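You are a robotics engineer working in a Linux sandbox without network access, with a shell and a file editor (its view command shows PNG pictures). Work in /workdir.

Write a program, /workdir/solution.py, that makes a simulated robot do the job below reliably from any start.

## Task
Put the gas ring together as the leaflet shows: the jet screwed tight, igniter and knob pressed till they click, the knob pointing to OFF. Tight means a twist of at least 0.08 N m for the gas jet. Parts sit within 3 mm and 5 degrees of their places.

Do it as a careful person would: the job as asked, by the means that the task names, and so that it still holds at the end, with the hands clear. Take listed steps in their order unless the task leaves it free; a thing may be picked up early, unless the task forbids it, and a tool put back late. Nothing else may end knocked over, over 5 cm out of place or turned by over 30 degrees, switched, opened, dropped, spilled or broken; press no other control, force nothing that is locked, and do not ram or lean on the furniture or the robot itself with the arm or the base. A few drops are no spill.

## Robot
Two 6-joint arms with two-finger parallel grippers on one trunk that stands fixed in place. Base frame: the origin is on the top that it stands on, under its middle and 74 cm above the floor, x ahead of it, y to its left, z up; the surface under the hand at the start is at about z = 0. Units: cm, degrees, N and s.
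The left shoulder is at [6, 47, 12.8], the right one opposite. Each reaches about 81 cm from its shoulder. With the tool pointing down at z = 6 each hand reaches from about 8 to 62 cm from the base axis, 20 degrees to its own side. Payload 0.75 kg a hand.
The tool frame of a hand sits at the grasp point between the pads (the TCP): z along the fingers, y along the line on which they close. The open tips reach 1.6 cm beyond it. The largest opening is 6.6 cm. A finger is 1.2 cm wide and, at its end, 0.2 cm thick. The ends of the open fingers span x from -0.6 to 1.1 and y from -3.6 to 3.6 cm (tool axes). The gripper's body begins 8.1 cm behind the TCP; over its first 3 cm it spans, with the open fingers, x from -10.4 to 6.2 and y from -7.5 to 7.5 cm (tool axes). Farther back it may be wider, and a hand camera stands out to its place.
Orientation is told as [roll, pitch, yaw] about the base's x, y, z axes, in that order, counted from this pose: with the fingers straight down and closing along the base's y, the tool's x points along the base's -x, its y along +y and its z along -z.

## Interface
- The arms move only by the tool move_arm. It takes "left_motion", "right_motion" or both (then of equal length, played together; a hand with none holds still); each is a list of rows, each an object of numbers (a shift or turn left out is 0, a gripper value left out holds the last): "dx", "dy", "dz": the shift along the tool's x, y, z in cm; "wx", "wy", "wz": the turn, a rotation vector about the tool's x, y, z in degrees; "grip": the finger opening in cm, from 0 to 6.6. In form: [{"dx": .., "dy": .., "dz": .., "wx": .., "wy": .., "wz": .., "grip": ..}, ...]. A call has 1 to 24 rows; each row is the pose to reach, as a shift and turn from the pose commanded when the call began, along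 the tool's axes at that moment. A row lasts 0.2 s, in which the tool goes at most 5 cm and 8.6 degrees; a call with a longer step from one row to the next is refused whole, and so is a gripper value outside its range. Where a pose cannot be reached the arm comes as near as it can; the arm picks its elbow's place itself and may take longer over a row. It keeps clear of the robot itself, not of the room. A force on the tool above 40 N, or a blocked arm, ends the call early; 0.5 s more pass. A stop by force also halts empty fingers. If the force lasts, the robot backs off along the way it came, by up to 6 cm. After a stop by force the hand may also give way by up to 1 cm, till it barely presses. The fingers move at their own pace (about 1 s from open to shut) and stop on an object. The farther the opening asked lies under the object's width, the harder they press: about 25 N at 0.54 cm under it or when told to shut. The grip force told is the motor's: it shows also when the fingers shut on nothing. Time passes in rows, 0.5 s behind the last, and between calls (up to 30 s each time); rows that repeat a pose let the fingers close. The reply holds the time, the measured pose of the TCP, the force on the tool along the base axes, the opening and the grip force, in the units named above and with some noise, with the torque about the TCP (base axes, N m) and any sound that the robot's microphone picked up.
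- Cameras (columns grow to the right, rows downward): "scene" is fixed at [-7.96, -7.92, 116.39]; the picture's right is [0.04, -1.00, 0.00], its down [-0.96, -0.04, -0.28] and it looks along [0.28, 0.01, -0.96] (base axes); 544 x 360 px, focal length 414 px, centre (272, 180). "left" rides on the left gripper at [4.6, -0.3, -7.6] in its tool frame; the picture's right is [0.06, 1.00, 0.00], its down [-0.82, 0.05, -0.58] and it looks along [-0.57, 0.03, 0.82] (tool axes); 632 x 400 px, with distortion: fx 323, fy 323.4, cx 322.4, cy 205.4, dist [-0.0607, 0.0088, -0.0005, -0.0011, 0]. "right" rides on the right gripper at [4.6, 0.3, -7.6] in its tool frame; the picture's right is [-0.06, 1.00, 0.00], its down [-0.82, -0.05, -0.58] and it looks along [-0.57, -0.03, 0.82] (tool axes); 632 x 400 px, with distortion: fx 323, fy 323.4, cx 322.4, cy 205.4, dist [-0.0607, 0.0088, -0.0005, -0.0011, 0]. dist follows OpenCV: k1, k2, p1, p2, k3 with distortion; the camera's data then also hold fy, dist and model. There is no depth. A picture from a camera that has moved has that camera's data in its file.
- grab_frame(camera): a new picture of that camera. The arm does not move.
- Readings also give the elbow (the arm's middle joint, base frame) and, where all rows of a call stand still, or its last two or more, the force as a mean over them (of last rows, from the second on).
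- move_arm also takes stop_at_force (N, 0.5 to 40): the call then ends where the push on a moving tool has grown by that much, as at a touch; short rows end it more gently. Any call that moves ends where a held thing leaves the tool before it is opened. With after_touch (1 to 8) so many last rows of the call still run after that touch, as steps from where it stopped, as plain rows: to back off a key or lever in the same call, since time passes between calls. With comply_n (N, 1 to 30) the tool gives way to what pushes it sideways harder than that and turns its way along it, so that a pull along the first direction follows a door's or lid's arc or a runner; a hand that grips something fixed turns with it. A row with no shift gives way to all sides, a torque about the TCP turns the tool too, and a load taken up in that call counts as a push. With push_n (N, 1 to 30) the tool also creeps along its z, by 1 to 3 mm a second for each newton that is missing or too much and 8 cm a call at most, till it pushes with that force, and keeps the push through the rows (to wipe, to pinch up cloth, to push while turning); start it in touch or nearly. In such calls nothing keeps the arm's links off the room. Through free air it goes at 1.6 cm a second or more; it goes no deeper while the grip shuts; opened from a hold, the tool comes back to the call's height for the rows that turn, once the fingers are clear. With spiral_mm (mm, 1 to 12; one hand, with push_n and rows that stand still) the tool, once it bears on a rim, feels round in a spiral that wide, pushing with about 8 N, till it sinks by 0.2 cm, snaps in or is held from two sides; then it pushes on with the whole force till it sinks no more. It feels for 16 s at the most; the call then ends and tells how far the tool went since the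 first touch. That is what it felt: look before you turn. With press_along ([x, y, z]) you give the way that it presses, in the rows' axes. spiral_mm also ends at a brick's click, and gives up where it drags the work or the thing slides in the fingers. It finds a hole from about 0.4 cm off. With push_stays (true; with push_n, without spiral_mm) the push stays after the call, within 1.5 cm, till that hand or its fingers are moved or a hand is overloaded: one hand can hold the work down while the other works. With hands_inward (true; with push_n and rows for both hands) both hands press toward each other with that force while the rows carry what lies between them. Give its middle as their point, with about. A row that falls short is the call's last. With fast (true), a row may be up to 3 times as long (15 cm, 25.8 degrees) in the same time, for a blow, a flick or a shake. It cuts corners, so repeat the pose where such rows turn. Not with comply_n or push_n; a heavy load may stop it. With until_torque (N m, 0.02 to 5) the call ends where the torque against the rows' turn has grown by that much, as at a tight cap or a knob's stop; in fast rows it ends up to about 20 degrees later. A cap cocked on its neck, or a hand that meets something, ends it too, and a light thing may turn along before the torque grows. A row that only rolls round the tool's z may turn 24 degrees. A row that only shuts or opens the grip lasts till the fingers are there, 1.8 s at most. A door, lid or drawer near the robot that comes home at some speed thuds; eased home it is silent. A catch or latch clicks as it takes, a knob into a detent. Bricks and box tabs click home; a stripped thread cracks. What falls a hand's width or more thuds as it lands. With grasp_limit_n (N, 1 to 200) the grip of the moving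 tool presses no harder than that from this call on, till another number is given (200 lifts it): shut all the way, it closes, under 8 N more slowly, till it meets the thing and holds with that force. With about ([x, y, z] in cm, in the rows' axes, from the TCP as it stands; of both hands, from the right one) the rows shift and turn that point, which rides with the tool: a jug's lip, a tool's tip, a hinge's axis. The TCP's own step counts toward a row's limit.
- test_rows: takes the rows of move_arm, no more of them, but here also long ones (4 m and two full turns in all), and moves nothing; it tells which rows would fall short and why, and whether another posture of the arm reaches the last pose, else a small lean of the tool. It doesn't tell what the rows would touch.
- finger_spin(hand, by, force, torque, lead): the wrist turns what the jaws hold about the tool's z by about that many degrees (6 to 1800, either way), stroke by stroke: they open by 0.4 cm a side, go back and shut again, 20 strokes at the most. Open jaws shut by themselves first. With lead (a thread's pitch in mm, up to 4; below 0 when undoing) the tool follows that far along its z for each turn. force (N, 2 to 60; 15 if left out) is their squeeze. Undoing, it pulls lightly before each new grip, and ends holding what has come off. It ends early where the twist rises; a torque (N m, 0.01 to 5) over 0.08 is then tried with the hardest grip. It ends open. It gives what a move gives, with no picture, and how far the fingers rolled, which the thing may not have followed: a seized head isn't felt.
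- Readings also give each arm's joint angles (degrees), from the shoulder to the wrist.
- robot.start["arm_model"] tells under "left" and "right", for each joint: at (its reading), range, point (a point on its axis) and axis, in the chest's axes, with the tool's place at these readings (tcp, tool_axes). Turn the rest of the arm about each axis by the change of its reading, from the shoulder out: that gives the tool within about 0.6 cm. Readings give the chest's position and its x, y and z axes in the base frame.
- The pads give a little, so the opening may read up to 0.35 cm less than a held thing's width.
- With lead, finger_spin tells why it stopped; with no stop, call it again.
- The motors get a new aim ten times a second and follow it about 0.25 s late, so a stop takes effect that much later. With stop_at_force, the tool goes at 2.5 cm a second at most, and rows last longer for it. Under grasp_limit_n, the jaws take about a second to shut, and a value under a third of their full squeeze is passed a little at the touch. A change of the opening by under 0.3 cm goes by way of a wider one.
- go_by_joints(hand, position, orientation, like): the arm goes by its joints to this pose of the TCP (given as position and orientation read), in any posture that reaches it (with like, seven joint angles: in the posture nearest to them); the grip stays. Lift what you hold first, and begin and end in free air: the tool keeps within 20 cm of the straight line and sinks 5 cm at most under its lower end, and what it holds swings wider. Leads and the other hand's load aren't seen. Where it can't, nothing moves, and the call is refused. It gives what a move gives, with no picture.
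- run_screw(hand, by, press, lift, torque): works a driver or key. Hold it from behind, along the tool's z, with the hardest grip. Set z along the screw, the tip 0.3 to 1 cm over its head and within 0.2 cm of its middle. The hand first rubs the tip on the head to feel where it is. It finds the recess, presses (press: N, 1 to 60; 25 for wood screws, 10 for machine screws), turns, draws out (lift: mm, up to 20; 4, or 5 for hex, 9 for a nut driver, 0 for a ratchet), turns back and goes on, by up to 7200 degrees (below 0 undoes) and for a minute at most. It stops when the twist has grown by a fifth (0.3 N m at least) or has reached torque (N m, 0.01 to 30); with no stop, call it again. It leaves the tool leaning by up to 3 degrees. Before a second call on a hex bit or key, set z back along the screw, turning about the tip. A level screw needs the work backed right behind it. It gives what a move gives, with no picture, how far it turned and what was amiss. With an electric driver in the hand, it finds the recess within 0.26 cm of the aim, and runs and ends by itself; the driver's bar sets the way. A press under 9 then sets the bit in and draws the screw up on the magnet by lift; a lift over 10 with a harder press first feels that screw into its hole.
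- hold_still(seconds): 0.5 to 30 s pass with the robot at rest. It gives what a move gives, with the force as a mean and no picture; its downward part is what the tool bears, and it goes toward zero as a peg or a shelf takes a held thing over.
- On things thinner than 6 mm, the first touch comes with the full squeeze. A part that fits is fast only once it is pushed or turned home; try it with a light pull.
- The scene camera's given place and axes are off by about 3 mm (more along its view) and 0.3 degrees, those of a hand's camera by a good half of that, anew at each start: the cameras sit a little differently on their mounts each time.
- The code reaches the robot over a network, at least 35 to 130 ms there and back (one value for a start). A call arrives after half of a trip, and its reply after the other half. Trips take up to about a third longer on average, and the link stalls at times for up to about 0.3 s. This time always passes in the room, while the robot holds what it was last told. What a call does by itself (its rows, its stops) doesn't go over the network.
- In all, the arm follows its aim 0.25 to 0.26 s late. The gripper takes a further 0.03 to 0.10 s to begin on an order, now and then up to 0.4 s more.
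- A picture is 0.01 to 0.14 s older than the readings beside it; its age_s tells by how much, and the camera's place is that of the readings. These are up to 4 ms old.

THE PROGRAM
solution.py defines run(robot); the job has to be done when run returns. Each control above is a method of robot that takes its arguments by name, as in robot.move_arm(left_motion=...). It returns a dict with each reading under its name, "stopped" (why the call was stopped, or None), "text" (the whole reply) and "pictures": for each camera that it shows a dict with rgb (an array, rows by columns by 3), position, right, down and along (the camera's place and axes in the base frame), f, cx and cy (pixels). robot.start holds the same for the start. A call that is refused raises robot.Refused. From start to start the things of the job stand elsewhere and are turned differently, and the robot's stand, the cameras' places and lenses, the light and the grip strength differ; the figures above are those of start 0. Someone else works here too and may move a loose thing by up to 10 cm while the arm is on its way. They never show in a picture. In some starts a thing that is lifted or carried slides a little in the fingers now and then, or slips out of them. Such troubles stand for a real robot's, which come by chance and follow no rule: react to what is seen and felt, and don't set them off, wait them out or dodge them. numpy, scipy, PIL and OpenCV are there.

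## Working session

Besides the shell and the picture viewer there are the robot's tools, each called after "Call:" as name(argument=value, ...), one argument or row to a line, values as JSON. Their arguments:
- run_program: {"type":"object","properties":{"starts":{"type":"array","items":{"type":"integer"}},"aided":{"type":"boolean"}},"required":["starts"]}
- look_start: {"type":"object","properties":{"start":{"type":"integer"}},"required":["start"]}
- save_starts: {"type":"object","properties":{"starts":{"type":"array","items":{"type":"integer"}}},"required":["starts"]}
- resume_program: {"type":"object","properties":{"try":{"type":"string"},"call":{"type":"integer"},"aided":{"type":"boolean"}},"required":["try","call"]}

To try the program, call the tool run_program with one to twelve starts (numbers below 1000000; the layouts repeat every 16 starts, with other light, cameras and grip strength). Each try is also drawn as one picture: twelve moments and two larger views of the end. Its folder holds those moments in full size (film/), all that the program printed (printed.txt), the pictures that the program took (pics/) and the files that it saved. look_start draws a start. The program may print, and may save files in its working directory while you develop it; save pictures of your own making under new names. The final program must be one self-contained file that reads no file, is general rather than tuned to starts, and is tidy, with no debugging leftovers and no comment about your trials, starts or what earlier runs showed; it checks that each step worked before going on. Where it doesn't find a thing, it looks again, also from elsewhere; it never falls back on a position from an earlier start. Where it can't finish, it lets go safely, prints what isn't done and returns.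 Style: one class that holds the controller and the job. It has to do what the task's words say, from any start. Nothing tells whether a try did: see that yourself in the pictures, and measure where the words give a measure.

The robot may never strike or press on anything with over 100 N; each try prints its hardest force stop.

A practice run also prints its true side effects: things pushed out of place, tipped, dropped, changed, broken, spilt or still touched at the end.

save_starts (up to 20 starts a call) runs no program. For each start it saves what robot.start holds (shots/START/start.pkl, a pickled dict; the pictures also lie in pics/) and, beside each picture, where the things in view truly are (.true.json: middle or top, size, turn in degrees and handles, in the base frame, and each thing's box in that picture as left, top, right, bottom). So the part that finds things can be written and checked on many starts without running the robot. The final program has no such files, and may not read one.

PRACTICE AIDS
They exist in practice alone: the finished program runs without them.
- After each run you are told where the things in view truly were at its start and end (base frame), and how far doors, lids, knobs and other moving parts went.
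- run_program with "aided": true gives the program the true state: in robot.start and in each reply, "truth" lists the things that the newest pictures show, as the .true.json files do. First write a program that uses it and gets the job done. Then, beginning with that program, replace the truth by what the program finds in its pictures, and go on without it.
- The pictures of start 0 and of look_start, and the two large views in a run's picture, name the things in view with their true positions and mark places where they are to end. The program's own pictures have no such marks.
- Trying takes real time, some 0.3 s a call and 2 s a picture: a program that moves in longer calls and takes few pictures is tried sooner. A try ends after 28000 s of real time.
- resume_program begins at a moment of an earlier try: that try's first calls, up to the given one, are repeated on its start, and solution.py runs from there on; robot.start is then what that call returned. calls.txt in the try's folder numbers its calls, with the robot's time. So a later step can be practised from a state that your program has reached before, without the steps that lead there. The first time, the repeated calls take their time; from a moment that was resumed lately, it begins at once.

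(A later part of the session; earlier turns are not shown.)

```bash
cd /workdir && cat src/f_plan.py src/g_see.py
```

```text
    # ------------------------------------------------------------ planning

    def furniture(self):
        """What stands on the table for good: the robot's own posts, the base, and the leaflet behind it."""
        posts = [(MAST + PEDESTALS, np.eye(4))]
        return posts if self.base is None else posts + [(LEAFLET, self.base @ LEAFLET_ON_BASE), (BASE, self.base)]

    def parts(self, without=None):
        return [(PARTS[name].solids, T) for name, T in self.places.items() if name != without]

    def surfaces(self, without=None):
        """What a part can lie on."""
        boards = [(BOARD + HOLDER if T[1, 3] > self.base[1, 3] else BOARD, T) for T in self.boards]
        return [(TABLE, np.eye(4))] + ([] if self.base is None else [(BASE, self.base)]) + boards + self.parts(without)

    def ground(self, name, point):
        return relief(self.surfaces(name), point, 1.45 * PARTS[name].radius + 2)

    def dropped(self, name, T):
        """The pose of the part if it falls from T and stands upright."""
        point = apply(T, PARTS[name].middle)
        return resting(name, rotation(heading(T[:2, 0]) * EZ), point, self.ground(name, point))

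    def grounded(self, name):
        """The pose of a loose part, freed of the error in height: it touches what it lies on."""
        T = self.places[name]
        points = apply(T, PARTS[name].skin)
        gap = np.min(points[:, 2] - self.ground(name, apply(T, PARTS[name].middle))(points))
        return T if abs(gap) > 0.6 or self.over_base(T) else shifted(T, -gap * EZ)

    def obstacles(self, without=None):
        return self.surfaces(without) + [(WALL, pose((0, self.wall, 0)))] + self.furniture()[:2]

    def carried(self, hand, width=None):
        """Spheres for the fingers and for what they hold."""
        spheres, load = finger_spheres(self.width(hand) if width is None else width), self.load[hand]
        return np.vstack([spheres, moved(load.in_tool, PARTS[load.name].spheres)]) if load else spheres

    def gap(self, hand, postures, carried, obstacles, mind_other_arm=False):
        spheres = np.vstack([arm_spheres(hand, q, carried) for q in postures])
        least = clearance(spheres, obstacles)
        if mind_other_arm:
            other = OTHER[hand]
            theirs = arm_spheres(other, self.joints(other), finger_spheres(self.width(other))[::6])
            least = min(least, (cdist(spheres[:, :3], theirs[:, :3]) - spheres[:, 3:] - theirs[:, 3]).min() - 1.5)
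        return least

    def route(self, hand, goal, width=None):
        """Joint angles to pass on the way to the posture goal, or None. Where it can, the way leads above all loose parts."""
        start, carried, obstacles = self.joints(hand), self.carried(hand, width), self.obstacles()
        ends = [self.gap(hand, [q], carried, obstacles, True) for q in (start, goal)]

        def lowest(q):
            spheres = arm_spheres(hand, q, carried)
            return (spheres[:, 2] - spheres[:, 3]).min()

        def free(a, b, floor, margin):
            count = int(np.abs((b - a) * (1.1, 1.1, 0.8, 0.4, 0.4, 0.2)).max() / 1.2) + 2
            wanted = min([margin] + [end - 0.15 for end, q in zip(ends, (start, goal)) if q is a or q is b])
            postures = np.linspace(a, b, count)
            return (all(lowest(q) > floor for q in postures[::3])
                    and all(self.gap(hand, postures[first::4], carried, obstacles, True) > wanted for first in (2, 0, 1, 3) if first < count))

        def raised(q, height, inward=0.0):
            T = forward(hand, q)
            outward = unit((T[:3, 3] - shoulder(hand)) * (1, 1, 0))
            for lean in range(0, 41, 5):
                turn = (lean if q[2] < 90 else -lean) * np.cross(outward, EZ)
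                lifted = joints_for(hand, nudged(T, np.r_[height * EZ - inward * outward, turn]))
                if joint_strain(lifted) < max(2, joint_strain(q)):
                    return lifted
            return q

        def options():
            yield []
            lifts = [max(CRUISE - lowest(q), 0) for q in (start, goal)]
            for more in ((0, 0), (3, 3), (7, 3), (3, 7), (7, 7), (12, 12)):
                first, last = (raised(q, lift + extra) for q, lift, extra in zip((start, goal), lifts, more))
                yield [first, last]
                yield [first, raised((first + last) / 2, 2, 8), last]
                yield [first, raised((first + last) / 2, 0, -7), last]
            chance = np.random.default_rng(1)
            for _ in range(80):
                first, last = (raised(q, chance.uniform(1, 12), chance.uniform(-2, 6)) for q in (start, goal))
                between = [first + (last - first) * share + chance.normal(0, (6, 0, 0, 0, 8, 25))
                           for share in np.sort(chance.uniform(0.1, 0.9, chance.integers(1, 3)))]
                yield [first, *(raised(q, chance.uniform(0, 10), chance.uniform(-6, 18)) for q in between), last]

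        for floor, margin in ((CRUISE - 1.2, 1.2), (CRUISE - 1.2, 0.6), (-np.inf, 1.2), (-np.inf, 0.4)):
            for via in options():
                stops = [start, *via, goal]
                floors = [-np.inf, *[floor] * (len(via) - 1), -np.inf] if via else [floor]
                if all(joint_strain(q) < np.inf for q in via) and all(free(*leg, margin) for leg in zip(stops, stops[1:], floors)):
                    return stops[1:]
        return None

    def travel(self, hand, goal, grip=None):
        """Takes the tool through free air to the pose goal."""
        q, self.busy = joints_for(hand, goal), hand
        self.park(OTHER[hand])
        if not self.command_known[hand]:
            self.relax(hand)
        path = None if q is None else self.route(hand, q, grip)
        if path is None:
            raise Trouble("no free way for the %s arm" % hand)
        if not self.follow(hand, path, grip):
            raise Trouble("the %s arm was stopped on its way" % hand)
        if np.linalg.norm(difference(self.tool(hand), goal)[:2]) > 0.85:
            self.lose_command(hand)
            self.relax(hand)
            self.glide(hand, goal)

    def park(self, hand, place=PARKED):
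        """Takes the arm aside. True if it had to move."""
        goal = pose(np.multiply(place, (1, SIDE[hand], 1)), TOOL_DOWN)
        if np.linalg.norm(self.tool(hand)[:3, 3] - goal[:3, 3]) < 3:
            return False
        if not self.command_known[hand]:
            self.relax(hand)
        path = self.route(hand, joints_for(hand, goal))
        return path is not None and self.follow(hand, path)

    def stroke_cost(self, hand, T, rise, width, obstacles):
        """What it costs to come down by rise to the tool pose T with that opening; infinite where that cannot be done."""
        postures = [joints_for(hand, shifted(T, share * rise)) for share in (0, 0.3, 1)]
        strain = max(joint_strain(q) for q in postures)
        if strain == np.inf:
            return strain
        body = min(self.gap(hand, postures, np.zeros((0, 4)), obstacles), *(own_room(hand, q - self.offsets[hand], width) for q in postures))
        if body < 0.25:
            return np.inf
        fingers = clearance(np.vstack([moved(shifted(T, share * rise), finger_spheres(width)) for share in (0, 0.15, 0.3, 0.6)]), obstacles)
        return strain + 1.2 * ramp(0.8 - fingers, 0, 0.8) ** 2 + 2 * ramp(1.2 - body, 0, 1) ** 2 if fingers > -0.1 else np.inf

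    @staticmethod
    def way_up(T):
        """The steepest way along which open fingers at T slide off what lies between them."""
        return unit(EZ - T[2, 1] * T[:3, 1])

    def plan_move(self, name, start, goals, holds=None, limit=14.0, first=False):
        """The best (or the first) hand, grasp and goal to take a part from the pose start to one of the poses goals, or None."""
        part, obstacles, options = PARTS[name], self.obstacles(name), []
        upright_goal = tilt_of(goals[0]) < 5
        for number, grip in enumerate(holds or part.holds):
            tools = start @ grip.tools
            for index in np.flatnonzero((tools[:, 2, 2] < -0.45) & (np.abs(tools[:, 2, 1]) < 0.45)):
                T, (yaw, tilt) = tools[index], grip.angles[index]
                for hand in HANDS:
                    cost = grip.cost + (max(np.degrees(np.arccos(min(-T[2, 2], 1))), abs(tilt) * upright_goal) / 25) ** 2 + 8 * T[2, 1] ** 2
                    cost += sum(1.5 for other, way in self.tried if other == hand and abs(way @ T[:3, 1]) > 0.85)
                    if cost < limit and np.linalg.norm(T[:3, 3] - shoulder(hand)) < 80:
                        options.append(Record(cost=cost, strain=joint_strain(joints_for(hand, T)), hand=hand, hold=grip, tilt=tilt,
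                                              tool=grip.tools[index], kind=(hand, number, tilt, 0 if part.round else yaw)))
        best, endings = None, {}
        for option in sorted(options, key=lambda option: option.cost + option.strain):
            if option.cost + option.strain >= limit or first and best:
                break
            if endings.get(option.kind, True):
                T = start @ option.tool
                option.cost += self.stroke_cost(option.hand, T, HOVER * self.way_up(T), option.hold.opening, obstacles)
                if option.cost < limit and option.kind not in endings:
                    endings[option.kind] = self.plan_ending(option.hand, name, option.tool, option.hold, goals)
                ending = endings.get(option.kind)
                if ending and option.cost + ending.cost < limit:
                    best, limit = option, option.cost + ending.cost
                    best.cost, best.goal = limit, ending.goal
        return best

    def plan_ending(self, hand, name, tool, grip, goals):
        """The best goal and turn to set down a part that is held with the tool at that pose in its frame, or None."""
        part, obstacles, best = PARTS[name], self.obstacles(name), None
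        options = [(goal, goal @ turned(EZ, turn)) for goal in goals for turn in part.turns]
        options = [(joint_strain(joints_for(hand, T @ tool)), goal, T) for goal, T in options
                   if (T @ tool)[2, 2] < -0.3 and abs((T @ tool)[2, 1]) < 0.3]
        for strain, goal, T in sorted(options, key=lambda option: option[0]):
            if strain >= (best.cost if best else np.inf):
                break
            cost = self.stroke_cost(hand, T @ tool, (part.entry + 2.5) * EZ, min(grip.width + 1.0, WIDE), obstacles)
            if cost < (best.cost if best else np.inf):
                best = Record(cost=cost, goal=goal, pose=T)
        return best

    def spare_places(self, name):
        """Level, free spots for a part on the base's deck and on the table, the nearest to the knob's spindle first."""
        part, others = PARTS[name], self.parts(name) + self.furniture()[:2]
        points = [apply(self.base, (-12.2, y, 0)) for y in (4.7, -4.7) if part.radius < 3.5]
        points += sorted(self.table_cells()[::3], key=lambda point: np.linalg.norm(point - apply(self.base, (SPINDLE_X, 0, 0))))
        ring = part.skin[:, :2] * (1 + 0.5 / part.radius) @ np.eye(2, 3)
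        for point in points:
            heights = relief(self.surfaces(name), point, 1.45 * part.radius + 1)(point + ring)
            T = pose((point[0], point[1], heights.max()), self.base[:3, :3])
            if np.ptp(heights) < 0.6 * (heights.min() > 5) + 0.1 and clearance(moved(T, part.spheres), others) > 1.4:
                yield shifted(T, -np.ptp(heights) * EZ)

    def plan_detour(self, name, start, seat):
        """A move to a spare place from which the part can go on. A part that cannot be set upright at once is set down
        askew, so that it tips upright, or else on its side, turned another way."""
        part, spots = PARTS[name], list(itertools.islice(self.spare_places(name), 40))
        spots = [spot for n, spot in enumerate(spots) if all(np.linalg.norm(spot[:3, 3] - other[:3, 3]) > 5 for other in spots[:n:2])]
        holds = part.holds + DETOUR_HOLDS.get(name, [])
        for tilt in DETOURS.get(name, (0,)) if tilt_of(start) > 45 else (0,):
            best, turns = None, [turned(EZ, turn) @ turned(EY, tilt) for turn in (range(0, 360, 30) if tilt or not part.round else (0,))]
            for spot in spots[:8]:
                goals = [spot @ shifted(T, -apply(T, part.skin)[:, 2].min() * EZ - apply(T, part.middle) * (1, 1, 0)) for T in turns]
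                if tilt > 45 or not part.round:
                    goals = [goal for goal in goals if self.plan_move(name, goal, [seat], limit=7.5 if tilt else 4.5, first=True)]
                elif not self.plan_move(name, spot, [seat], limit=4.5, first=True):
                    continue
                best = goals and self.plan_move(name, start, goals, holds, best.cost - 0.5 if best else 9.0) or best
                if best and best.cost < 4:
                    break
            if best:
                return best
        return None

    # ------------------------------------------------------------ measuring

    def hiders(self, view, without=None):
        """What may stand between this camera and the thing named without."""
        back = inverse(view.T)
        things = [(PARTS[name].solids, back @ T) for name, T in self.places.items() if name != without]
        things += [] if without is None else [(BASE, back @ self.base)]
        things = [(solids, T) for solids, T in things if T[2, 3] > 0 and np.hypot(*T[:2, 3]) < 1.5 * T[2, 3] + 15]
        things += [(BOARD, back @ T) for T in self.boards if without in (JET, IGNITER, KNOB)]
        load = self.load.get(view.hand)
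        if load and load.name != without:
            things.append((PARTS[load.name].solids, inverse(self.mount[view.hand]) @ load.in_tool))
        return things

    def refine(self, name, T, views, spread, reaches=(8, 5, 3, 2, 2), axes=np.eye(3), pivot=None):
        """Fits a part's pose to pictures. spread: how far it may be off along and about axes.
        The pose holds for the last picture; the others may be out by the calibration's error."""
        part = PARTS[name]
        middle = pose(part.middle if pivot is None else pivot)
        start, back = T @ middle, inverse(middle)

        def place(x):
            return nudged(start, np.r_[axes @ x[:3], axes @ x[3:6]]) @ back

        def in_view(number):
            camera, slack = inverse(views[number].T), slice(6 + 3 * number, 9 + 3 * number)
            return lambda x: camera @ shifted(place(x), x[slack] if number < len(views) - 1 else 0)

        spread = np.r_[spread, np.full(3 * len(views) - 3, 0.15)]
        guess = np.concatenate([np.zeros(6), *(difference(self.slid_to_fit(name, T, view, 0.45)[1], T)[:3] for view in views[:-1])])
        sights = [(view, part.solids, in_view(n), self.hiders(view, name)) for n, view in enumerate(views)]
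        x, covariance, matches = fit_edges(sights, guess, lambda x: x / spread, reaches, 4.0 if part.radius > 5 else 2.5)
        return Record(T=place(x), step=x[:6], error=np.sqrt(np.diag(covariance))[:6], matches=matches, share=matches[-1].share,
                      quality=float(np.mean([match.quality for match in matches])))

    def slid_to_fit(self, name, T, view, distance):
        """The pose, up to that far from T at the same height, where the part's outline fits the picture best."""
        part, seen = PARTS[name], inverse(view.T) @ T
        radius = distance * view.lens[0, 0] / np.linalg.norm(seen[:3, 3])
        score, found = search_shift(view, part.solids, seen, radius, max(2, round(radius / 20)), self.hiders(view, name), 4.0 + part.radius / 2)
        middle = apply(T, part.middle)
        pixel = to_pixels(view, apply(found, [part.middle]))
        return score, shifted(T, on_level(view, pixel, middle[2])[0] - middle)

    def measure_load(self, hand, view):
        """Where the held part sits between the fingers. It can slide in them, and pitch about the line between their tips."""
        load, best = self.load[hand], Record(merit=0.0)
        tips, down = np.array([load.hold.pad[0], 0, 1.3]), unit(-view.tool[2, :3] * (1, 0, 1))
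        axis, middle = load.in_tool[:3, 2], PARTS[load.name].middle
        level = wrap(heading(-down[[2, 0]]) - heading(axis[[2, 0]]))
        changes = [(0, 0, 0), *[(level, 0, 0)] * (3 < abs(level) < 25), (0, 0.35, 0), (0, 0.7, 0), (-8, 0, 0), (8, 0, 0),
                   *((0, drop, aside) for drop in (0, 0.5) for aside in (-0.45, 0.45)), (-16, 0, 0), (16, 0, 0), (0, -0.4, 0)]
        for number, (pitch, drop, aside) in enumerate(changes):
            start = pose(tips + drop * down + aside * np.cross(EY, down)) @ turned(EY, pitch) @ pose(-tips) @ load.in_tool
            fit = self.refine(load.name, view.tool @ start, [view], (0.2, 0.08, 0.15, 1.2, 2.5, 2), (10, 7, 5, 3, 2, 2),
                              view.tool[:3, :3], apply(inverse(start), tips))
            slide = np.linalg.norm(apply(inverse(view.tool) @ fit.T, middle) - apply(load.in_tool, middle))
            doubt = 0.1 if abs(pitch) > 3 and pitch != level else 0.03 if number else 0
            fit.merit = fit.quality - 0.15 * slide - doubt - (0.08 if number and load.name == COVER else 0)
            best = max(best, fit, key=lambda fit: fit.merit)
            if best.merit > 0.48:
                break
        if best.merit < 0.2:
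            raise Trouble("the %s does not show between the fingers" % load.name)
        load.in_tool = inverse(view.tool) @ best.T
        return best

    def measure_base(self, view):
        """The base's pose as this picture shows it, or None. The base's known place follows, with the parts on it."""
        camera, hiders = inverse(view.T), self.hiders(view)
        for radius in (0, 30, 70):
            start = self.base
            if radius:
                found = search_shift(view, BASE, camera @ start, radius, radius / 15, hiders, 10)[1]
                middle = apply(start, (0, 0, DECK))
                start = shifted(start, on_level(view, to_pixels(view, apply(found, [(0, 0, DECK)])), DECK)[0] - middle)
            x, _, (match,) = fit_edges([(view, BASE, lambda x: camera @ nudged(start, x), hiders)], np.zeros(6),
                                       lambda x: x / (0.3, 0.3, 0.15, 0.3, 0.3, 0.6 + radius / 20), (10, 6, 4, 2, 2))
            if match.share > (0.55 if radius else 0.5) and match.count > (30 if radius else 12):
                seen = nudged(start, x)
                self.move_base(on_table((*apply(seen, (0, 0, DECK))[:2], heading(seen[:2, 0]))))
                self.base_lost = False
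                return seen
        self.base_lost = True
        return None

    def measure_boards(self, view, point):
        """Fits the edges of the boards that lie near point."""
        camera = inverse(view.T)
        for number, T in enumerate(self.boards):
            if np.all(np.abs(apply(inverse(T), point)[:2]) < BOARD_HALF + 6):
                x, _, (match,) = fit_edges([(view, BOARD, lambda x: camera @ T @ on_table(x), ())], np.zeros(3),
                                           lambda x: x / (0.3, 0.3, 0.7), (20, 12, 6, 3), 8.0)
                if match.count > 8:
                    self.boards[number] = T @ on_table(x)

    def move_base(self, T):
        for name, place in self.places.items():
            if self.over_base(place):
                self.places[name] = T @ inverse(self.base) @ place
        self.base = T

    def over_base(self, T):
        x, y, z = apply(inverse(self.base), T[:3, 3])
        return z > 3.5 and cv2.pointPolygonTest(np.array(BASE_OUTLINE, np.float32), (float(x), float(y)), False) > 0

    def inspect(self, name, views):
        """Measures how a part lies on the base, against the base in the same picture."""
        on_base = inverse(self.base) @ self.places[name]
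        seen = self.measure_base(views[-1])
        if seen is None:
            raise Trouble("the base does not show")
        starts = [seen @ on_base, self.slid_to_fit(name, seen @ on_base, views[-1], 0.7)[1]]
        if name in MARKS:
            starts.append(starts[-1] @ turned(EZ, marked_turns(name, starts[-1], views[-1])[0]))
        fits = [self.refine(name, T, views, (0.25, 0.25, 0.25, 3, 3, 5)) for T in starts]
        fit = max(fits, key=lambda fit: fit.quality)
        if fit.quality < (0.33 if name == COVER else 0.4):
            raise Trouble("the %s does not show where it was put" % name)
        self.places[name] = self.base @ inverse(seen) @ fit.T
        return True
```

```bash
cd /workdir && cat src/g_survey.py src/d_world.py
```

```text
    # ------------------------------------------------------------ finding the base

    def scene_view(self):
        """A picture of the fixed camera, with the arms masked."""
        view = self.grab("scene")
        for hand in HANDS:
            blank(view, view.free, arm_spheres(hand, self.joints(hand), finger_spheres(self.width(hand))))
        return view

    def base_in_scene(self):
        """The base's pose as the fixed camera shows it, or None."""
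        view, best = self.scene_view(), Record(T=None, merit=0.44)
        camera, hiders = inverse(view.T), [(PARTS[name].solids, pose(PARTS[name].seat)) for name in self.fitted]
        for T in itertools.islice(spot_base(view), 20):
            x, _, (match,) = fit_edges([(view, BASE, lambda x: camera @ T @ on_table(x), [(solids, camera @ T @ seat) for solids, seat in hiders])],
                                       np.zeros(3), lambda x: x / (3, 3, 8), (14, 10, 8, 6, 4, 3, 2), 2.5)
            best = max(best, Record(T=T @ on_table(x), merit=match.share * match.count / (match.count + 20)), key=lambda fit: fit.merit)
            if best.merit > 0.55:
                break
        return best.T

    def base_from_above(self, hand):
        """The base's pose as that hand's camera shows it, or None."""
        self.park(OTHER[hand])
        self.park(hand, LOOKOUT)
        view = self.look(hand)
        for guess in itertools.islice(spot_base(view), 6):
            sighting = self.see_base(view, guess)
            if sighting:
                T = view.T @ sighting.seen
                return on_table((*apply(T, (0, 0, DECK))[:2], heading(T[:2, 0])))
        return None

    def find_base(self):
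        """Takes the arms aside and finds the base. If they hide it there, they move; last, the hands' cameras look for it."""
        def looks():
            for aside in (PARKED, (30, 44, 34), (46, 46, 16)):
                for hand in HANDS:
                    self.park(hand, aside)
                yield self.base_in_scene()
            yield from map(self.base_from_above, HANDS)

        T = next((T for T in looks() if T is not None), None)
        if T is None:
            raise Trouble("the base was not found")
        if self.base is None or np.linalg.norm(difference(T, self.base) / (1.5, 1.5, 1, 1, 1, 4)) > 1:
            self.move_base(T)
        self.base_lost = False

    def viewpoint(self, hand, target, distance, yaw, tilt, row=-0.15):
        """The tool's pose from which the camera shows target that far away, above the fingers."""
        camera = pose(axes=rotation(yaw * EZ) @ rotation(tilt * EY) @ TOOL_DOWN) @ self.mount[hand]
        return shifted(camera @ inverse(self.mount[hand]), target - apply(camera, distance * unit((0, row, 1))))

    def easy(self, hand, T, obstacles, strain=1.6):
        q = joints_for(hand, T)
        return joint_strain(q) < strain and min(self.gap(hand, [q], self.carried(hand, WIDE), obstacles), own_room(hand, q, WIDE)) > 1.3

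    def calibrate(self):
        """Finds each camera's place on its hand and the offsets of the joints, from pictures of the base."""
        both = []
        for hand in HANDS:
            views, sightings = [], []
            for yaw, tilt, distance in CALIBRATION_VIEWS:
                poses = (self.viewpoint(hand, apply(self.base, (-5, aside * SIDE[hand], DECK)), distance, yaw * SIDE[hand], tilt)
                         for aside in range(0, 14, 2))
                T = next((T for T in poses if self.easy(hand, T, self.obstacles())), None)
                if T is None:
                    continue
                self.travel(hand, T, 3.5 if len(views) == 1 else WIDE)
                views.append(self.look(hand))
                if len(views) >= 4:
                    self.calibrate_mount(hand, views)
                    sightings = [found for found in (self.see_base(self.place_view(view), self.base) for view in views) if found]
                if len(sightings) >= 4:
                    break
            if len(sightings) < 3:
                raise Trouble("the %s camera does not make out the base" % hand)
            both += sightings
            self.park(hand)
        self.solve_offsets(both)

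    # ------------------------------------------------------------ looking for parts

    def sweep(self, cells, wanted, reach=44):
        """Yields pictures that show the cells (points), the most wanted ones first, until next to none is left unseen."""
        wanted = np.array(wanted, float)
        total = wanted.sum()
        while wanted.sum() > 0.004 * total:
            options, obstacles, now = [], self.obstacles(), {hand: self.joints(hand) for hand in HANDS}
            for target in cells[self.chance.choice(len(cells), 500, p=wanted / wanted.sum())]:
                hand = HANDS[int(target[1] < self.chance.normal(0, 8))]
                T = self.viewpoint(hand, target, self.chance.uniform(0.65, 0.85) * reach, self.chance.uniform(-180, 180),
                                   self.chance.uniform(-40, 5), self.chance.uniform(-0.4, -0.1))
                q = joints_for(hand, T)
                if joint_strain(q) < 1.6 and T[0, 3] > 8 and abs(T[1, 3]) < 55:
                    options.append(Record(hand=hand, T=T, shown=self.shown(hand, T, cells, reach),
                                          effort=100 + np.abs(q - now[hand]).max() + 30 * (hand != self.busy)))

            def worth(option):
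                return wanted @ option.shown / option.effort

            options = list(itertools.islice((o for o in sorted(options, key=worth, reverse=True) if self.easy(o.hand, o.T, obstacles)), 8))
            for option in options:
                option.shown &= self.unhidden(apply(option.T, self.mount[option.hand][:3, 3]), cells)
            best = max(options, key=worth, default=None)
            if best is None or wanted @ best.shown < 0.002 * total:
                return
            wanted[best.shown] = 0
            self.travel(best.hand, best.T, WIDE)
            yield self.look(best.hand)

    def shown(self, hand, T, cells, reach):
        """Which cells the camera has well in its picture with the tool at T."""
        lens = Record(**{**vars(self.lenses[hand]), "T": T @ self.mount[hand]})
        ray = cells - lens.T[:3, 3]
        distance = np.linalg.norm(ray, axis=1)
        return (sample(lens.free, project(lens, cells)) > 0.99) & (distance < reach) & (ray[:, 2] < -0.6 * distance)

    def unhidden(self, eye, cells):
        return first_hit(self.furniture(), eye, unit(cells - eye)) > np.linalg.norm(cells - eye, axis=1) - 0.5

    def table_mask(self, view, things):
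        """Where the picture shows neither these things nor the robot."""
        height, width = view.free.shape
        rays = camera_rays(view, np.mgrid[0:height:4, 0:width:4][::-1].reshape(2, -1).T + 1.5) @ view.T[:3, :3].T
        clear = np.isinf(first_hit(things, view.T[:3, 3], rays)).reshape(-(-height // 4), -1).astype(np.float32)
        mask = view.free * cv2.resize(cv2.erode(clear, np.ones((3, 3), np.uint8)), (width, height), interpolation=cv2.INTER_NEAREST)
        for hand in HANDS:
            spheres = arm_spheres(hand, view.postures[hand], finger_spheres(WIDE)[::3])
            blank(view, mask, spheres[:9] if hand == view.hand else spheres)
        return mask

    def in_reach(self, point):
        across = point[1] - self.base[1, 3]
        return 2 < point[0] < 62 and -62 < across and point[1] < self.wall and min(np.linalg.norm(point - shoulder(hand)) for hand in HANDS) < 62

    def table_cells(self):
        """Points all over the free table that the arms can reach."""
        cells = np.array([(x, y, 0.8) for x in np.arange(4, 62, 2.5) for y in np.arange(-65, 66, 2.5)])
        keep = np.array([self.in_reach(cell) for cell in cells])
        for solids, T in self.furniture():
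            keep &= np.min([distance_to(solid, apply(inverse(T), cells)) for solid in solids], 0) > 0.5
        return cells[keep]

    def recognise(self, name, views, point, turn, distance=2.0):
        """Tries the ways in which the part can rest near point. Returns the fit that the pictures bear out best."""
        view, fits, ground = views[-1], [], self.ground(name, point)
        for tilt in RESTS[name]:
            turns = range(0, 360, 20) if tilt % 180 or name == KNOB else turn + np.arange(0, 90, 10 if name == SUPPORT else 90)
            found = [self.slid_to_fit(name, T, view, distance) for each in turns
                     for T in rests_about(name, rotation(each * EZ) @ rotation(tilt * EY), point, ground)]
            found = sorted(found, key=lambda guess: -guess[0])[:7 if name == BODY else 4]
            spread = (0.5, 0.5, 0.25, *[8 if tilt % 180 else 4] * 2, 12)
            found = [self.refine(name, T, [view], spread, (7, 5, 3, 2)) for score, T in found if score > 0.15]
            for fit in sorted(found, key=lambda fit: -fit.quality)[:2]:
                for each in marked_turns(name, fit.T, view) if name in MARKS else (0,):
                    fits.append(self.refine(name, fit.T @ turned(EZ, each), views, spread, (5, 4, 3, 2, 2)))
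                    fits[-1].quality *= 0.9 if tilt else 1.0
                    if name == JET:
                        fits[-1].quality *= 1 + 0.15 * bore_agreement(view, fits[-1].T, self.hiders(view, JET))
        return max(fits, key=lambda fit: fit.quality, default=Record(quality=0.0))

    def pick_out(self, name, views, refuted=()):
        """The part's likeliest pose in these pictures, apart from the things already known and from refuted points.
        A part that has been carried is looked for on the base as well."""
        spots = [spot for view in views for spot in spot_part(name, view, self.table_mask(view, self.furniture() + self.parts(name)))]
        if name in self.handled:
            things = self.furniture()[:2] + [thing for thing in self.parts(name) if thing[0] is not PARTS[BOWL].solids]
            spots += [spot for view in views for spot in spot_part(name, view, self.table_mask(view, things), DECK - 0.6)
                      if self.over_base(pose(spot.point))]
        spots = [spot for spot in spots if self.in_reach(spot.point) and all(np.linalg.norm((spot.point - point)[:2]) > 1.5 for point in refuted)]
        best = Record(T=None, belief=0.0)
        for spot in sorted(spots, key=lambda spot: -spot.score)[:6]:
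            if spot.score > max(best.belief, 0.4):
                fit = self.recognise(name, [spot.view], spot.point, spot.turn)
                if fit.quality * spot.score > best.belief:
                    best = Record(T=fit.T, belief=fit.quality * spot.score)
        return best

    def survey(self):
        """Looks over the whole table for the boards, the wall and the parts, the most striking ones first."""
        cells = self.table_cells()
        views = list(self.sweep(cells, np.ones(len(cells))))
        for view in views:
            view.table = self.table_mask(view, self.furniture())
        self.boards = spot_boards(blueness(views, BOARD_TOP))
        self.wall = wood_ends(blueness(views, 0))
        for name in (SUPPORT, BOWL, CROWN, COVER, BODY, KNOB, JET, IGNITER):
            found = self.pick_out(name, views)
            if found.belief > 0.25:
                self.places[name] = found.T

    def close_views(self, name, point, axis=None):
        """Two pictures of what lies at point, from near by and from different sides; or one, as far along axis as can be."""
        obstacles, things, options = self.obstacles(), self.furniture() + self.parts(name), []
        things += [] if axis is None else [(BOARD, T) for T in self.boards]
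        for hand, yaw, tilt, farther in itertools.product(HANDS, range(-180, 180, 30), range(-45, 31, 15), (0, 4, 9)):
            T = self.viewpoint(hand, point, 13 + 1.2 * PARTS[name].radius + farther, yaw, tilt)
            q, eye = joints_for(hand, T), apply(T, self.mount[hand][:3, 3])
            way = unit(eye - point)
            if joint_strain(q) < 2.5 and way[2] > 0.55:
                askew = 6 * (way[2] - 0.85) ** 2 if axis is None else 12 * ramp(abs(way @ axis), 0.75, 0)
                cost = joint_strain(q) + 0.25 * farther + askew + self.chance.uniform(0, 0.3) * len(self.tried)
                options.append(Record(hand=hand, T=T, q=q, eye=eye, way=way, cost=cost))
        around = point + np.array([(0, 0, 0), *(0.9 * PARTS[name].radius * rotation(a * EZ)[0] for a in range(0, 360, 60))])
        views, taken = [], []
        for _ in range(2 if axis is None else 1):
            def effort(option):
                return option.cost + np.abs(option.q - self.joints(option.hand)).max() / 120 + (0.4 + 2 * len(taken)) * (option.hand != self.busy)

            def suits(option):
                hidden = first_hit(things, option.eye, unit(around - option.eye)) < np.linalg.norm(around - option.eye, axis=1) - 1.0
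                return hidden.sum() < 2 and self.easy(option.hand, option.T, obstacles, 2.5)

            fresh = [option for option in options if all(angle_between(option.way, other.way) > 30 for other in taken)]
            best = next((option for option in sorted(fresh, key=effort) if suits(option)), None)
            if best:
                self.travel(best.hand, best.T, WIDE)
                views.append(self.look(best.hand))
                taken.append(best)
        return views

    def search(self, name, around, refuted):
        """Looks over the table for the part, beginning around that point. Returns its likeliest pose, or None."""
        cells, best = self.table_cells(), Record(T=None, belief=0.12)
        if name in self.handled:
            cells = np.vstack([cells, apply(self.base, [(x, y, DECK + 0.8) for x in range(-14, 10, 3) for y in range(-10, 11, 3)])])
        near = np.zeros(len(cells)) if around is None else np.linalg.norm((cells - around)[:, :2], axis=1) < 13
        for wanted in (near, np.ones(len(cells))):
            for view in self.sweep(cells, wanted, 34 if wanted is near else 38) if wanted.any() else ():
                best = max(best, self.pick_out(name, [view], refuted), key=lambda found: found.belief)
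                if best.belief > 0.36:
                    break
            if best.belief > 0.25:
                break
        return best.T

    def examine(self, name, guess, views):
        """The part's pose near guess, as close pictures show it, or None."""
        part = PARTS[name]
        self.measure_boards(views[-1], guess[:3, 3])
        fit = self.refine(name, self.slid_to_fit(name, guess, views[-1], 1.2)[1], views, (0.5, 0.5, 0.3, 5, 5, 10))
        if not self.over_base(guess) or fit.quality < 0.6:
            fresh = self.recognise(name, views, apply(guess, part.middle), heading(guess[:2, 0]))
            fit = max(fit, fresh, key=lambda fit: fit.quality)
        if fit.quality < 0.45:
            return None
        return self.tell_ends(fit.T) if name == JET and 60 < tilt_of(fit.T) < 120 else fit.T

    def tell_ends(self, T):
        """The pose of a lying jet, T or its reverse, as a look at one of its ends shows it."""
        self.places[JET] = T
        for view in self.close_views(JET, apply(T, PARTS[JET].middle), T[:3, 2]):
            self.measure_boards(view, T[:3, 3])
            middle = T @ pose(JET_BARREL / 2 * EZ)
            level = pose(middle[:3, 3], rotation(heading(T[:2, 2]) * EZ) @ rotation(90 * EY))
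            ways = [way @ turned(EY, turn) @ pose(-JET_BARREL / 2 * EZ) for way in (middle, level) for turn in (0, 180)]
            fits = [self.refine(JET, self.slid_to_fit(JET, way, view, 0.5)[1], [view], (0.3, 0.3, 0.1, 3, 3, 5)) for way in ways]
            T = max(fits, key=lambda fit: fit.quality + 0.4 * bore_agreement(view, fit.T, self.hiders(view, JET))).T
        return T

    def locate(self, name):
        """Finds the part and measures its pose from near by."""
        guess, refuted = self.places.get(name), []
        around = None if guess is None else apply(guess, PARTS[name].middle)
        for _ in range(7):
            if guess is None and self.searches < 6:
                self.searches += 1
                guess = self.search(name, around, refuted)
            if guess is None:
                refuted = []
                continue
            point = apply(guess, PARTS[name].middle)
            self.places[name] = guess
            views = self.close_views(name, point)
            off = self.offset(name)
            if views and max(off.aside, off.above) < 1 and self.attempt(self.inspect, name, views) and self.in_place(name):
                return
            T = self.examine(name, guess, views) if views else None
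            if T is not None:
                self.places[name] = T
                if self.over_base(T):
                    self.inspect(name, views)
                return
            refuted.append(point)
            found = self.pick_out(name, views, refuted)
            guess = found.T if found.belief > 0.25 else None
        raise Trouble("the %s was not found" % name)


# ---------------------------------------------------------------- room and clearance

ROOMY = 1.5


def distance_to(solid, points):
    """Distance of points from a solid; below zero inside."""
    if solid.faces is not None:
        return (points @ solid.faces[0].T - solid.faces[1]).max(1)
    local = points - solid.at
    p = np.c_[np.hypot(local[:, 0], local[:, 1]), local[:, 2]][:, None] - solid.profile
    side = np.roll(solid.profile, -1, 0) - solid.profile
    along = np.clip(np.sum(p * side, 2) / np.sum(side * side, 1), 0, 1)
    distance = np.linalg.norm(p - along[..., None] * side, axis=2).min(1)
    crossed = ((p[..., 1] > 0) != (p[..., 1] > side[:, 1])) & (p[..., 0] < p[..., 1] * side[:, 0] / (side[:, 1] + 1e-12))
    return np.where(crossed.sum(1) % 2, -distance, distance)


def clearance(spheres, obstacles):
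    """Least gap (ROOMY at most) between spheres (x, y, z, radius) and obstacles (solids, pose)."""
    least, reach = ROOMY, spheres[:, 3:] + ROOMY
    for solids, T in obstacles:
        local = (spheres[:, :3] - T[:3, 3]) @ T[:3, :3]
        low, high = np.array([s.low for s in solids]), np.array([s.high for s in solids])
        near = np.flatnonzero(np.all((local + reach > low.min(0)) & (local - reach < high.max(0)), 1))
        if len(near):
            touches = np.all(((local + reach)[near, None] > low) & ((local - reach)[near, None] < high), 2)
            for number in np.flatnonzero(touches.any(0)):
                some = near[touches[:, number]]
                least = min(least, (distance_to(solids[number], local[some]) - spheres[some, 3]).min())
    return least


def moved(T, spheres):
    return np.c_[apply(T, spheres[:, :3]), spheres[:, 3]]


HAND_BODY = np.array([(x, y, -9.8, 2.7) for x in (-1.7, 1.7) for y in (-6, -3, 0, 3, 6)]
                     + [(5.3, y, -8.3, 2.0) for y in (-0.6, 0.6)] + [(-9, y, -12.2, 3.6) for y in (-1, 1)]
                     + [(-5, 0, -12.5, 2.8), (0, 0, -14, 4.0), (0, 0, -19.5, 4.3)])
FINGER = np.array([(x0 + (x1 - x0) * u, y0 + (y1 - y0) * v, z, radius)
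                   for z, x0, x1, y0, y1, radius in ((1.55, -0.15, 0.85, 0.05, 0.15, 0.05), (1.0, -0.35, 0.95, 0.05, 0.4, 0.05),
                                                     (0.3, -0.6, 1.1, 0.1, 0.7, 0.05), (-0.6, -0.9, 1.25, 0.2, 1.1, 0.1),
                                                     (-1.7, -1.3, 1.45, 0.3, 1.6, 0.2), (-2.9, -1.7, 1.7, 0.5, 2.1, 0.3),
                                                     (-4.2, -2.2, 2.3, 0.7, 2.5, 0.5), (-5.6, -2.6, 2.7, 1.0, 2.3, 0.9))
                   for u in (0, 0.5, 1) for v in (0, 1)])


def finger_spheres(width):
    one = FINGER + (0, width / 2, 0, 0)
    return np.vstack([one, one * (1, -1, 1, 1)])


def arm_spheres(hand, q, carried):
    """Spheres that fill the arm and its hand; carried are further ones that ride on the tool."""
    upper, fore, _, _, tool = arm_frames(hand, q)
    links = [(*apply(upper, (x, 0, z)), 4.6) for x, z in ((0, 12), (0, 18), (0, 24), (0, 29.5), (6, 30))]
    links += [(*apply(fore, (0, 0, z)), 4.3) for z in (6, 12, 18, 24)]
    return np.vstack([links, moved(tool, np.vstack([HAND_BODY, carried]))])


def blank(view, mask, spheres):
    """Clears the mask where the picture shows these spheres."""
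    spheres = moved(inverse(view.T), spheres)
    for pixel, (x, y, depth, radius) in zip(to_pixels(view, spheres[:, :3]), spheres):
        if depth > radius:
            size = view.lens[0, 0] * (radius + 0.5) * np.linalg.norm((x, y, depth)) / depth ** 2
            cv2.circle(mask, tuple(map(int, pixel)), int(size), 0, -1)


def joint_strain(q):
    """How awkward a posture is: 0 for an easy one, infinite for one that the arm cannot hold."""
    if q is None:
        return np.inf
    room = np.minimum(q - JOINT_LOW, JOINT_HIGH - q)
    if room.min() < 3 or q[2] < 26 or q[4] < 14 or abs(q[3]) > 110:
        return np.inf
    return float(np.sum(ramp(12 - room, 0, 9) ** 2) + 2 * ramp(50 - q[2], 0, 24) ** 2 + ramp(40 - q[4], 0, 26) ** 2
                 + 0.3 * (q[3] / 60) ** 2 + 0.15 * (q[5] / 120) ** 2)


TABLE = [block("wood", upright(rectangle(-60, 140, -140, 140), -30, 0))]
BOARD_TOP = 1.0
BOARD_HALF = np.array([15.0, 12.5])
BOARD = [prism("blue", rectangle(-BOARD_HALF[0], BOARD_HALF[0], -BOARD_HALF[1], BOARD_HALF[1]), 0, BOARD_TOP)]
HOLDER = [lathe("blue", [(0.35, BOARD_TOP), (1.05, BOARD_TOP), (1.05, 2.0), (0.35, 2.0)], (-9.3, 0))]
LEAFLET = [block("paper", [(x, y, z) for x, z in ((-9.65, 0), (9.65, 0), (0, 26.5)) for y in (-25, 25)])]
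LEAFLET_ON_BASE = pose((24.2, 0, 0))
WALL = [block("wall", upright(rectangle(-100, 150, 0, 40), 0, 120))]
MAST = [lathe("robot", [(0, 0), (6, 0), (6, 12), (5, 16), (5, 70), (0, 70)])]
PEDESTALS = [lathe("robot", [(0, 0), (10.5, 0), (10.5, 7), (6.5, 12), (5.5, 17), (0, 17)], shoulder(hand)[:2]) for hand in HANDS]
KEEP_OUT = [lathe("robot", [(0, -2), (11.5, -2), (11.5, 9.4), (0, 9.4)], shoulder(hand)[:2]) for hand in HANDS]


def own_room(hand, q, width):
    """How far the hand is from the space round the pedestals into which the robot will not move it."""
    half = np.array([(0.3, width / 2, 1.2, 0.1), (2.0, width / 2 + 1.9, -4.8, 0.4), (-1.6, width / 2 + 1.6, -4.6, 0.7), (-0.4, 1.5, -12.8, 5.1)])
    return clearance(moved(forward(hand, q), np.vstack([half, half * (1, -1, 1, 1)])), [(KEEP_OUT, np.eye(4))])
```

```bash
cd /workdir && cat exp.py rv.py ed.py summ.sh dev_solution.py; ls runs | tail -30; ls runs/044_start221 | head -30
```

```text
import sys; sys.path.insert(0,'/workdir')
from dev import *
import copy,traceback
def f2(v): return '['+' '.join('%.2f'%x for x in np.ravel(v))+']'
class X(GasRingFitter):
    KEEP='offsets mount command command_known pushed lenses busy base wall boards places load fitted handled clicked ncall truth'.split()
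    def __init__(s,robot):
        s.f=open('log.txt','w'); s.views=[]; s.truth={}; s.tag=''; s.ncall=0; s.t0=time.time(); s.upd(robot.start); super().__init__(robot)
    LIMIT=2700; TROUBLES=9; ntrouble=0
    def guard(s):
        if time.time()-s.t0>s.LIMIT or s.ntrouble>s.TROUBLES or os.path.exists('/workdir/STOP'): raise SystemError('dev guard')
    def log(s,*a): print(*a,file=s.f,flush=True)
    def upd(s,r):
        for t in r.get('truth') or []: s.truth[t['name']+('L' if t['name']=='blue board' and t['centre'][1]>5 else '')]=t
    def note(s,r):
        s.ncall+=1; s.upd(r); s.guard()
        ex=[l[:230] for l in r['text'].split('\n') if not l.startswith(('left_','right_','right j','left j','chest','time','stops so','hardest','truth'))]
        if ex and 'torque grew' not in str(ex): s.log('    #%d t=%.1f'%(s.ncall,r['time_s']),ex)
        return super().note(r)
    def grab(s,camera):
        s.ncall+=1; r=s.robot.grab_frame(camera=camera); s.upd(r); s.inview=[t['name'] for t in r.get('truth') or []]; return make_view(r['pictures'][camera])
    def look(s,h):
        v=super().look(h); v.tag=s.tag; v.call=s.ncall; v.truth=copy.deepcopy(s.truth); v.inview=s.inview
        v.state=pickle.dumps(dict(base=s.base,places=s.places,fitted=s.fitted,boards=s.boards,load={k:l and (l.name,l.in_tool,l.hold.pad,l.hold.width) for k,l in s.load.items()}))
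        s.views.append(pack(v)); s.last=v; return v
    def save(s):
        for v in s.views: v['tool']=forward(v['hand'],v['angles']+s.offsets[v['hand']]); v['T']=v['tool']@s.mount[v['hand']]
        pickle.dump(dict(views=s.views,base=s.base,truth=s.truth,offsets=s.offsets,mount=s.mount),open('data.pkl','wb'))
    def true_base(s):
        c=s.truth['gas ring base']; return on_table((c['centre'][0],c['centre'][1],c['yaw']+90))@pose((1.7,0,0))
    def check(s,label):
        pickle.dump({k:getattr(s,k) for k in s.KEEP},open(f'state_{s.ncall}.pkl','wb')); s.log('CHECKPOINT',s.ncall,label,'t=%.0f real=%.0f'%(s.reply['time_s'],time.time()-s.t0))
    def restore(s,path):
        vars(s).update(pickle.load(open('/workdir/runs/'+path,'rb'))); s.upd(s.robot.start)
    def err(s,k,T):
        t=s.truth.get(k)
        if not t or T is None: return ''
        return 'err%s T%.0f/%s'%(f2(apply(T,PARTS[k].middle)-t['centre']),tilt_of(T),t['tilt'])+('' if PARTS[k].round else ' y%.0f'%wrap(heading(T[:2,0])-t['yaw']-90,90 if k==SUPPORT else 360))
    def rel(s,k):
        if k not in s.truth or 'gas ring base' not in s.truth: return ''
        t=s.truth[k]; c=s.truth['gas ring base']
        return 'TRUE %s y%s t%s'%(f2(apply(inverse(s.true_base()),t['centre'])-PARTS[k].middle-PARTS[k].seat),t['yaw']-c['yaw'],t['tilt'])
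    def off(s,k,T=None):
        o=inverse(s.seat(k))@(s.places[k] if T is None else T); return 'SEEN %s y%.1f t%.1f'%(f2(apply(o,PARTS[k].middle)-PARTS[k].middle),heading(o[:2,0]),tilt_of(o))
    def st(s,h): return '#%d F%s w%.2f'%(s.ncall,f2(s.force(h)),s.width(h))
    # wrappers
    def attempt(s,step,*a):
        s.trouble0=s.trouble; s.trouble=None; r=super().attempt(step,*a)
        if s.trouble: s.ntrouble+=1; s.log('!! TROUBLE in',step.__name__,'#%d'%s.ncall,s.trouble[:200])
        s.trouble=s.trouble or s.trouble0; return r
    def base_in_scene(s):
        T=super().base_in_scene(); s.log('scene base',T is not None and f2(T[:2,3]),'#%d'%s.ncall); return T
    def base_from_above(s,h):
        s.tag='lookout'; T=super().base_from_above(h); s.log('hand base',T is not None and f2(T[:2,3]),'#%d'%s.ncall); return T
    def steer(s,h,goal,point,*a):
        n=s.ncall; q=s.joints(h); r=super().steer(h,goal,point,*a)
        if s.laden(h) or not r and len(a)<3: s.log('     steer',r,s.ncall-n,f2(difference(s.tool(h)@pose(point),goal@pose(point))),'dq',f2(s.joints(h)-q))
        return r
    def calibrate(s):
        s.tag='calib'; super().calibrate()
        s.log('calib',f2(difference(s.base,s.true_base())) if s.truth else f2(s.base[:2,3]),f2(s.offsets['left']),f2(s.offsets['right']))
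    def survey(s):
        s.tag='survey'; super().survey(); s.log('survey: wall-base %.1f boards %d'%(s.wall-s.base[1,3],len(s.boards)),'missing',[k for k in PARTS if k not in s.places])
        for k,T in s.places.items(): s.log('   ',k,f2(T[:3,3]),s.err(k,T))
    def assemble(s,k):
        s.check(k); return super().assemble(k)
    def locate(s,k):
        s.tag='locate '+k; super().locate(k); s.log('located',k,'#%d'%s.ncall,f2(s.places[k][:3,3]),s.err(k,s.places[k]))
    def examine(s,k,g,views):
        T=super().examine(k,g,views)
        if T is None: s.log('  examine failed',k,'#%d'%s.ncall,len(views),f2(g[:3,3]),s.err(k,g))
        return T
    def tell_ends(s,T):
        s.tag='ends gas jet'; R=super().tell_ends(T); s.log('  tell_ends',f2(T[:3,2]),f2(R[:3,2]),'#%d'%s.ncall); return R
    def search(s,k,*a):
        n=s.ncall; T=super().search(k,*a); s.log('  search',k,'#%d-%d'%(n,s.ncall),T is not None and f2(T[:3,3]),s.err(k,T)); return T
    def refine(s,k,*a,**kw):
        s.fit=super().refine(k,*a,**kw); return s.fit
    def approach(s,k,plan,*a):
        s.tag='approach '+k; s.log('approach',k,plan.hand,'tilt',plan.tilt,'cost %.1f'%plan.cost,'pad',plan.hold.pad[[0,2]],'goal',f2(plan.goal[:3,3]),'T%.0f'%tilt_of(plan.goal),'real=%.0f'%(time.time()-s.t0))
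        try: super().approach(k,plan,*a)
        finally: s.log('  down q%.2f'%s.fit.quality,s.err(k,s.places[k]),'miss',f2(difference(s.tool(plan.hand),s.places[k]@plan.tool)),s.st(plan.hand))
    def measure_load(s,h,v):
        l=s.load[h]; old=l.in_tool; s.tag='held '+l.name
        try: s.fit=super().measure_load(h,v); return s.fit
        finally: s.log('  load q%.2f s%.2f'%(s.fit.quality,s.fit.share),f2(difference(l.in_tool@pose(PARTS[l.name].middle),old@pose(PARTS[l.name].middle))),s.err(l.name,v.tool@l.in_tool),s.st(h))
    def measure_base(s,v):
        old=s.base; T=super().measure_base(v); s.log('     base',T is not None and f2(difference(T,old))); return T
    def see_both(s,h):
        seen=super().see_both(h); l=s.load[h]; s.log('     ',s.off(l.name,s.base@inverse(seen)@s.tool(h)@l.in_tool),s.rel(l.name)); return seen
    def line_up(s,h,ob):
        g=super().line_up(h,ob); l=s.load[h]; s.log('  lined up',f2(difference(s.tool(h)@l.in_tool,g@l.in_tool)),s.st(h)); return g
    def lower(s,h,g):
        r=super().lower(h,g); l=s.load[h]; s.log('  lowered %.2f'%r,f2(difference(s.tool(h)@l.in_tool,g@l.in_tool)),s.st(h),s.rel(l.name)); return r
    def feel_for_seat(s,h,f):
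        T=s.tool(h); super().feel_for_seat(h,f); s.log('  SPIRAL',f2(difference(s.tool(h),T)),s.st(h),s.rel(s.load[h].name))
    def press_home(s,h,ob):
        r=super().press_home(h,ob); s.log('  press_home',r,s.st(h)); return r
    def shut_on(s,h,g):
        r=super().shut_on(h,g); s.gf=s.reply[h+'_grip_force']
        if not r: s.log('  shut_on failed',s.st(h))
        return r
    def twist_jet(s,h,*a,**k):
        r=super().twist_jet(h,*a,**k); s.log('  twist',a,'%.0f'%r[0],r[1],f2(apply(s.tool(h),SPINNING.pad)-apply(s.seat(JET),SPINNING.point)),'#%d'%s.ncall,'g%.0f'%s.gf,s.rel(JET)[15:]); return r
    def inspect(s,k,views):
        try: return super().inspect(k,views)
        finally: s.log('INSPECT',k,'#%d q%.2f'%(s.ncall,s.fit.quality),s.off(k),s.rel(k),s.in_place(k))
def dev_run(robot,state=None,upto=None):
    s=X(robot)
    try:
        if state:
            s.restore(state); s.get_ready=lambda: True
            asm=s.assemble; s.assemble=lambda k: k in s.fitted or asm(k)
        if upto:
            asm2=s.assemble; s.assemble=lambda k: list(PARTS).index(k)<=list(PARTS).index(upto) and asm2(k)
        s.run()
    except Exception: s.log(traceback.format_exc()); print(traceback.format_exc()[-600:])
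    finally:
        import resource; s.log('END t=%.0f real=%.0f calls %d cpu=%.0f mem=%.0f'%(s.reply['time_s'],time.time()-s.t0,s.ncall,time.process_time(),resource.getrusage(0).ru_maxrss/1e3),len(s.fitted)); s.save()
from dev import *
from t17 import Fake
from ds import tpose,tbase
_D={}
def data(run):
    if run not in _D: _D[run]=pickle.load(open(glob.glob(f'/workdir/runs/{run}/data.pkl')[0],'rb'))
    return _D[run]
def at(run,call):
    """controller and view as they were at that call"""
    d=data(run); p=next(v for v in d['views'] if v['call']==call); s=GasRingFitter(Fake(0)); s.mount=d['mount']; s.offsets=d['offsets']
    v=unpack(p); st=pickle.loads(v.state); s.base=st['base']; s.places=st['places']; s.fitted=st['fitted']; s.boards=st['boards']
    s.load={h:l and Record(name=l[0],in_tool=l[1],hold=Record(pad=l[2],width=l[3])) for h,l in st['load'].items()}
    s.joints=lambda h: v.postures[h]
    for k in s.fitted:
        if k in s.places: s.places[k]=s.levelled(k)
    return s,v
def things(s,v):
    out=[(BASE,s.base)]+[(PARTS[k].solids,T) for k,T in s.places.items() if s.over_base(T)]
    l=s.load[v.hand]
    return out+([(PARTS[l.name].solids,v.tool@l.in_tool)] if l else [])
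def raw(v,gamma=.7): return (255*(v.rgb[...,::-1]/255)**gamma).astype(np.uint8)
def sheet(ims,out,cols=2):
    while len(ims)%cols: ims.append(np.zeros_like(ims[0]))
    cv2.imwrite(out,np.vstack([np.hstack(ims[i:i+cols]) for i in range(0,len(ims),cols)]))
def sub(path,old,new,count=1):
    path='/workdir/src/'+path; s=open(path).read(); assert old in s,(path,old); open(path,'w').write(s.replace(old,new,count))
def between(path,a,b,new):
    path='/workdir/src/'+path; s=open(path).read(); i=s.index(a); j=s.index(b,i) if b else len(s); open(path,'w').write(s[:i]+new+s[j:])
for d in /workdir/runs/$1_*; do echo "== $(basename $d) $(date -r $d/solution.py +%T) $(date -r $d/log.txt +%T)"; grep -h "TROUBLE\|^END\|^survey\|search\|tell_ends\|failed\|press_home False\|Error\|INSPECT.*False" $d/log.txt | cut -c1-140; grep -h "CHECKPOINT" $d/log.txt | awk '{printf "%s:%s ",$2,$(NF-1)}'; echo; grep -h "twist" $d/log.txt | awk '{printf "%s%s ",$4,substr($5,1,1)} END{print $10}'; done
import sys; sys.path.insert(0,'/workdir')
from exp import *
def run(robot): dev_run(robot)
035_start52
035_start55
039_start102
039_start132
039_start139
039_start149
039_start153
039_start19
039_start48
039_start51
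040_start153
041_start153
042_start153
043_start208
043_start209
043_start210
043_start211
043_start212
043_start213
043_start214
043_start215
044_start216
044_start217
044_start218
044_start219
044_start220
044_start221
044_start222
044_start223
045_start216
calls.txt
data.pkl
film
film.png
log.txt
pics
printed.txt
solution.py
state_68.pkl
```

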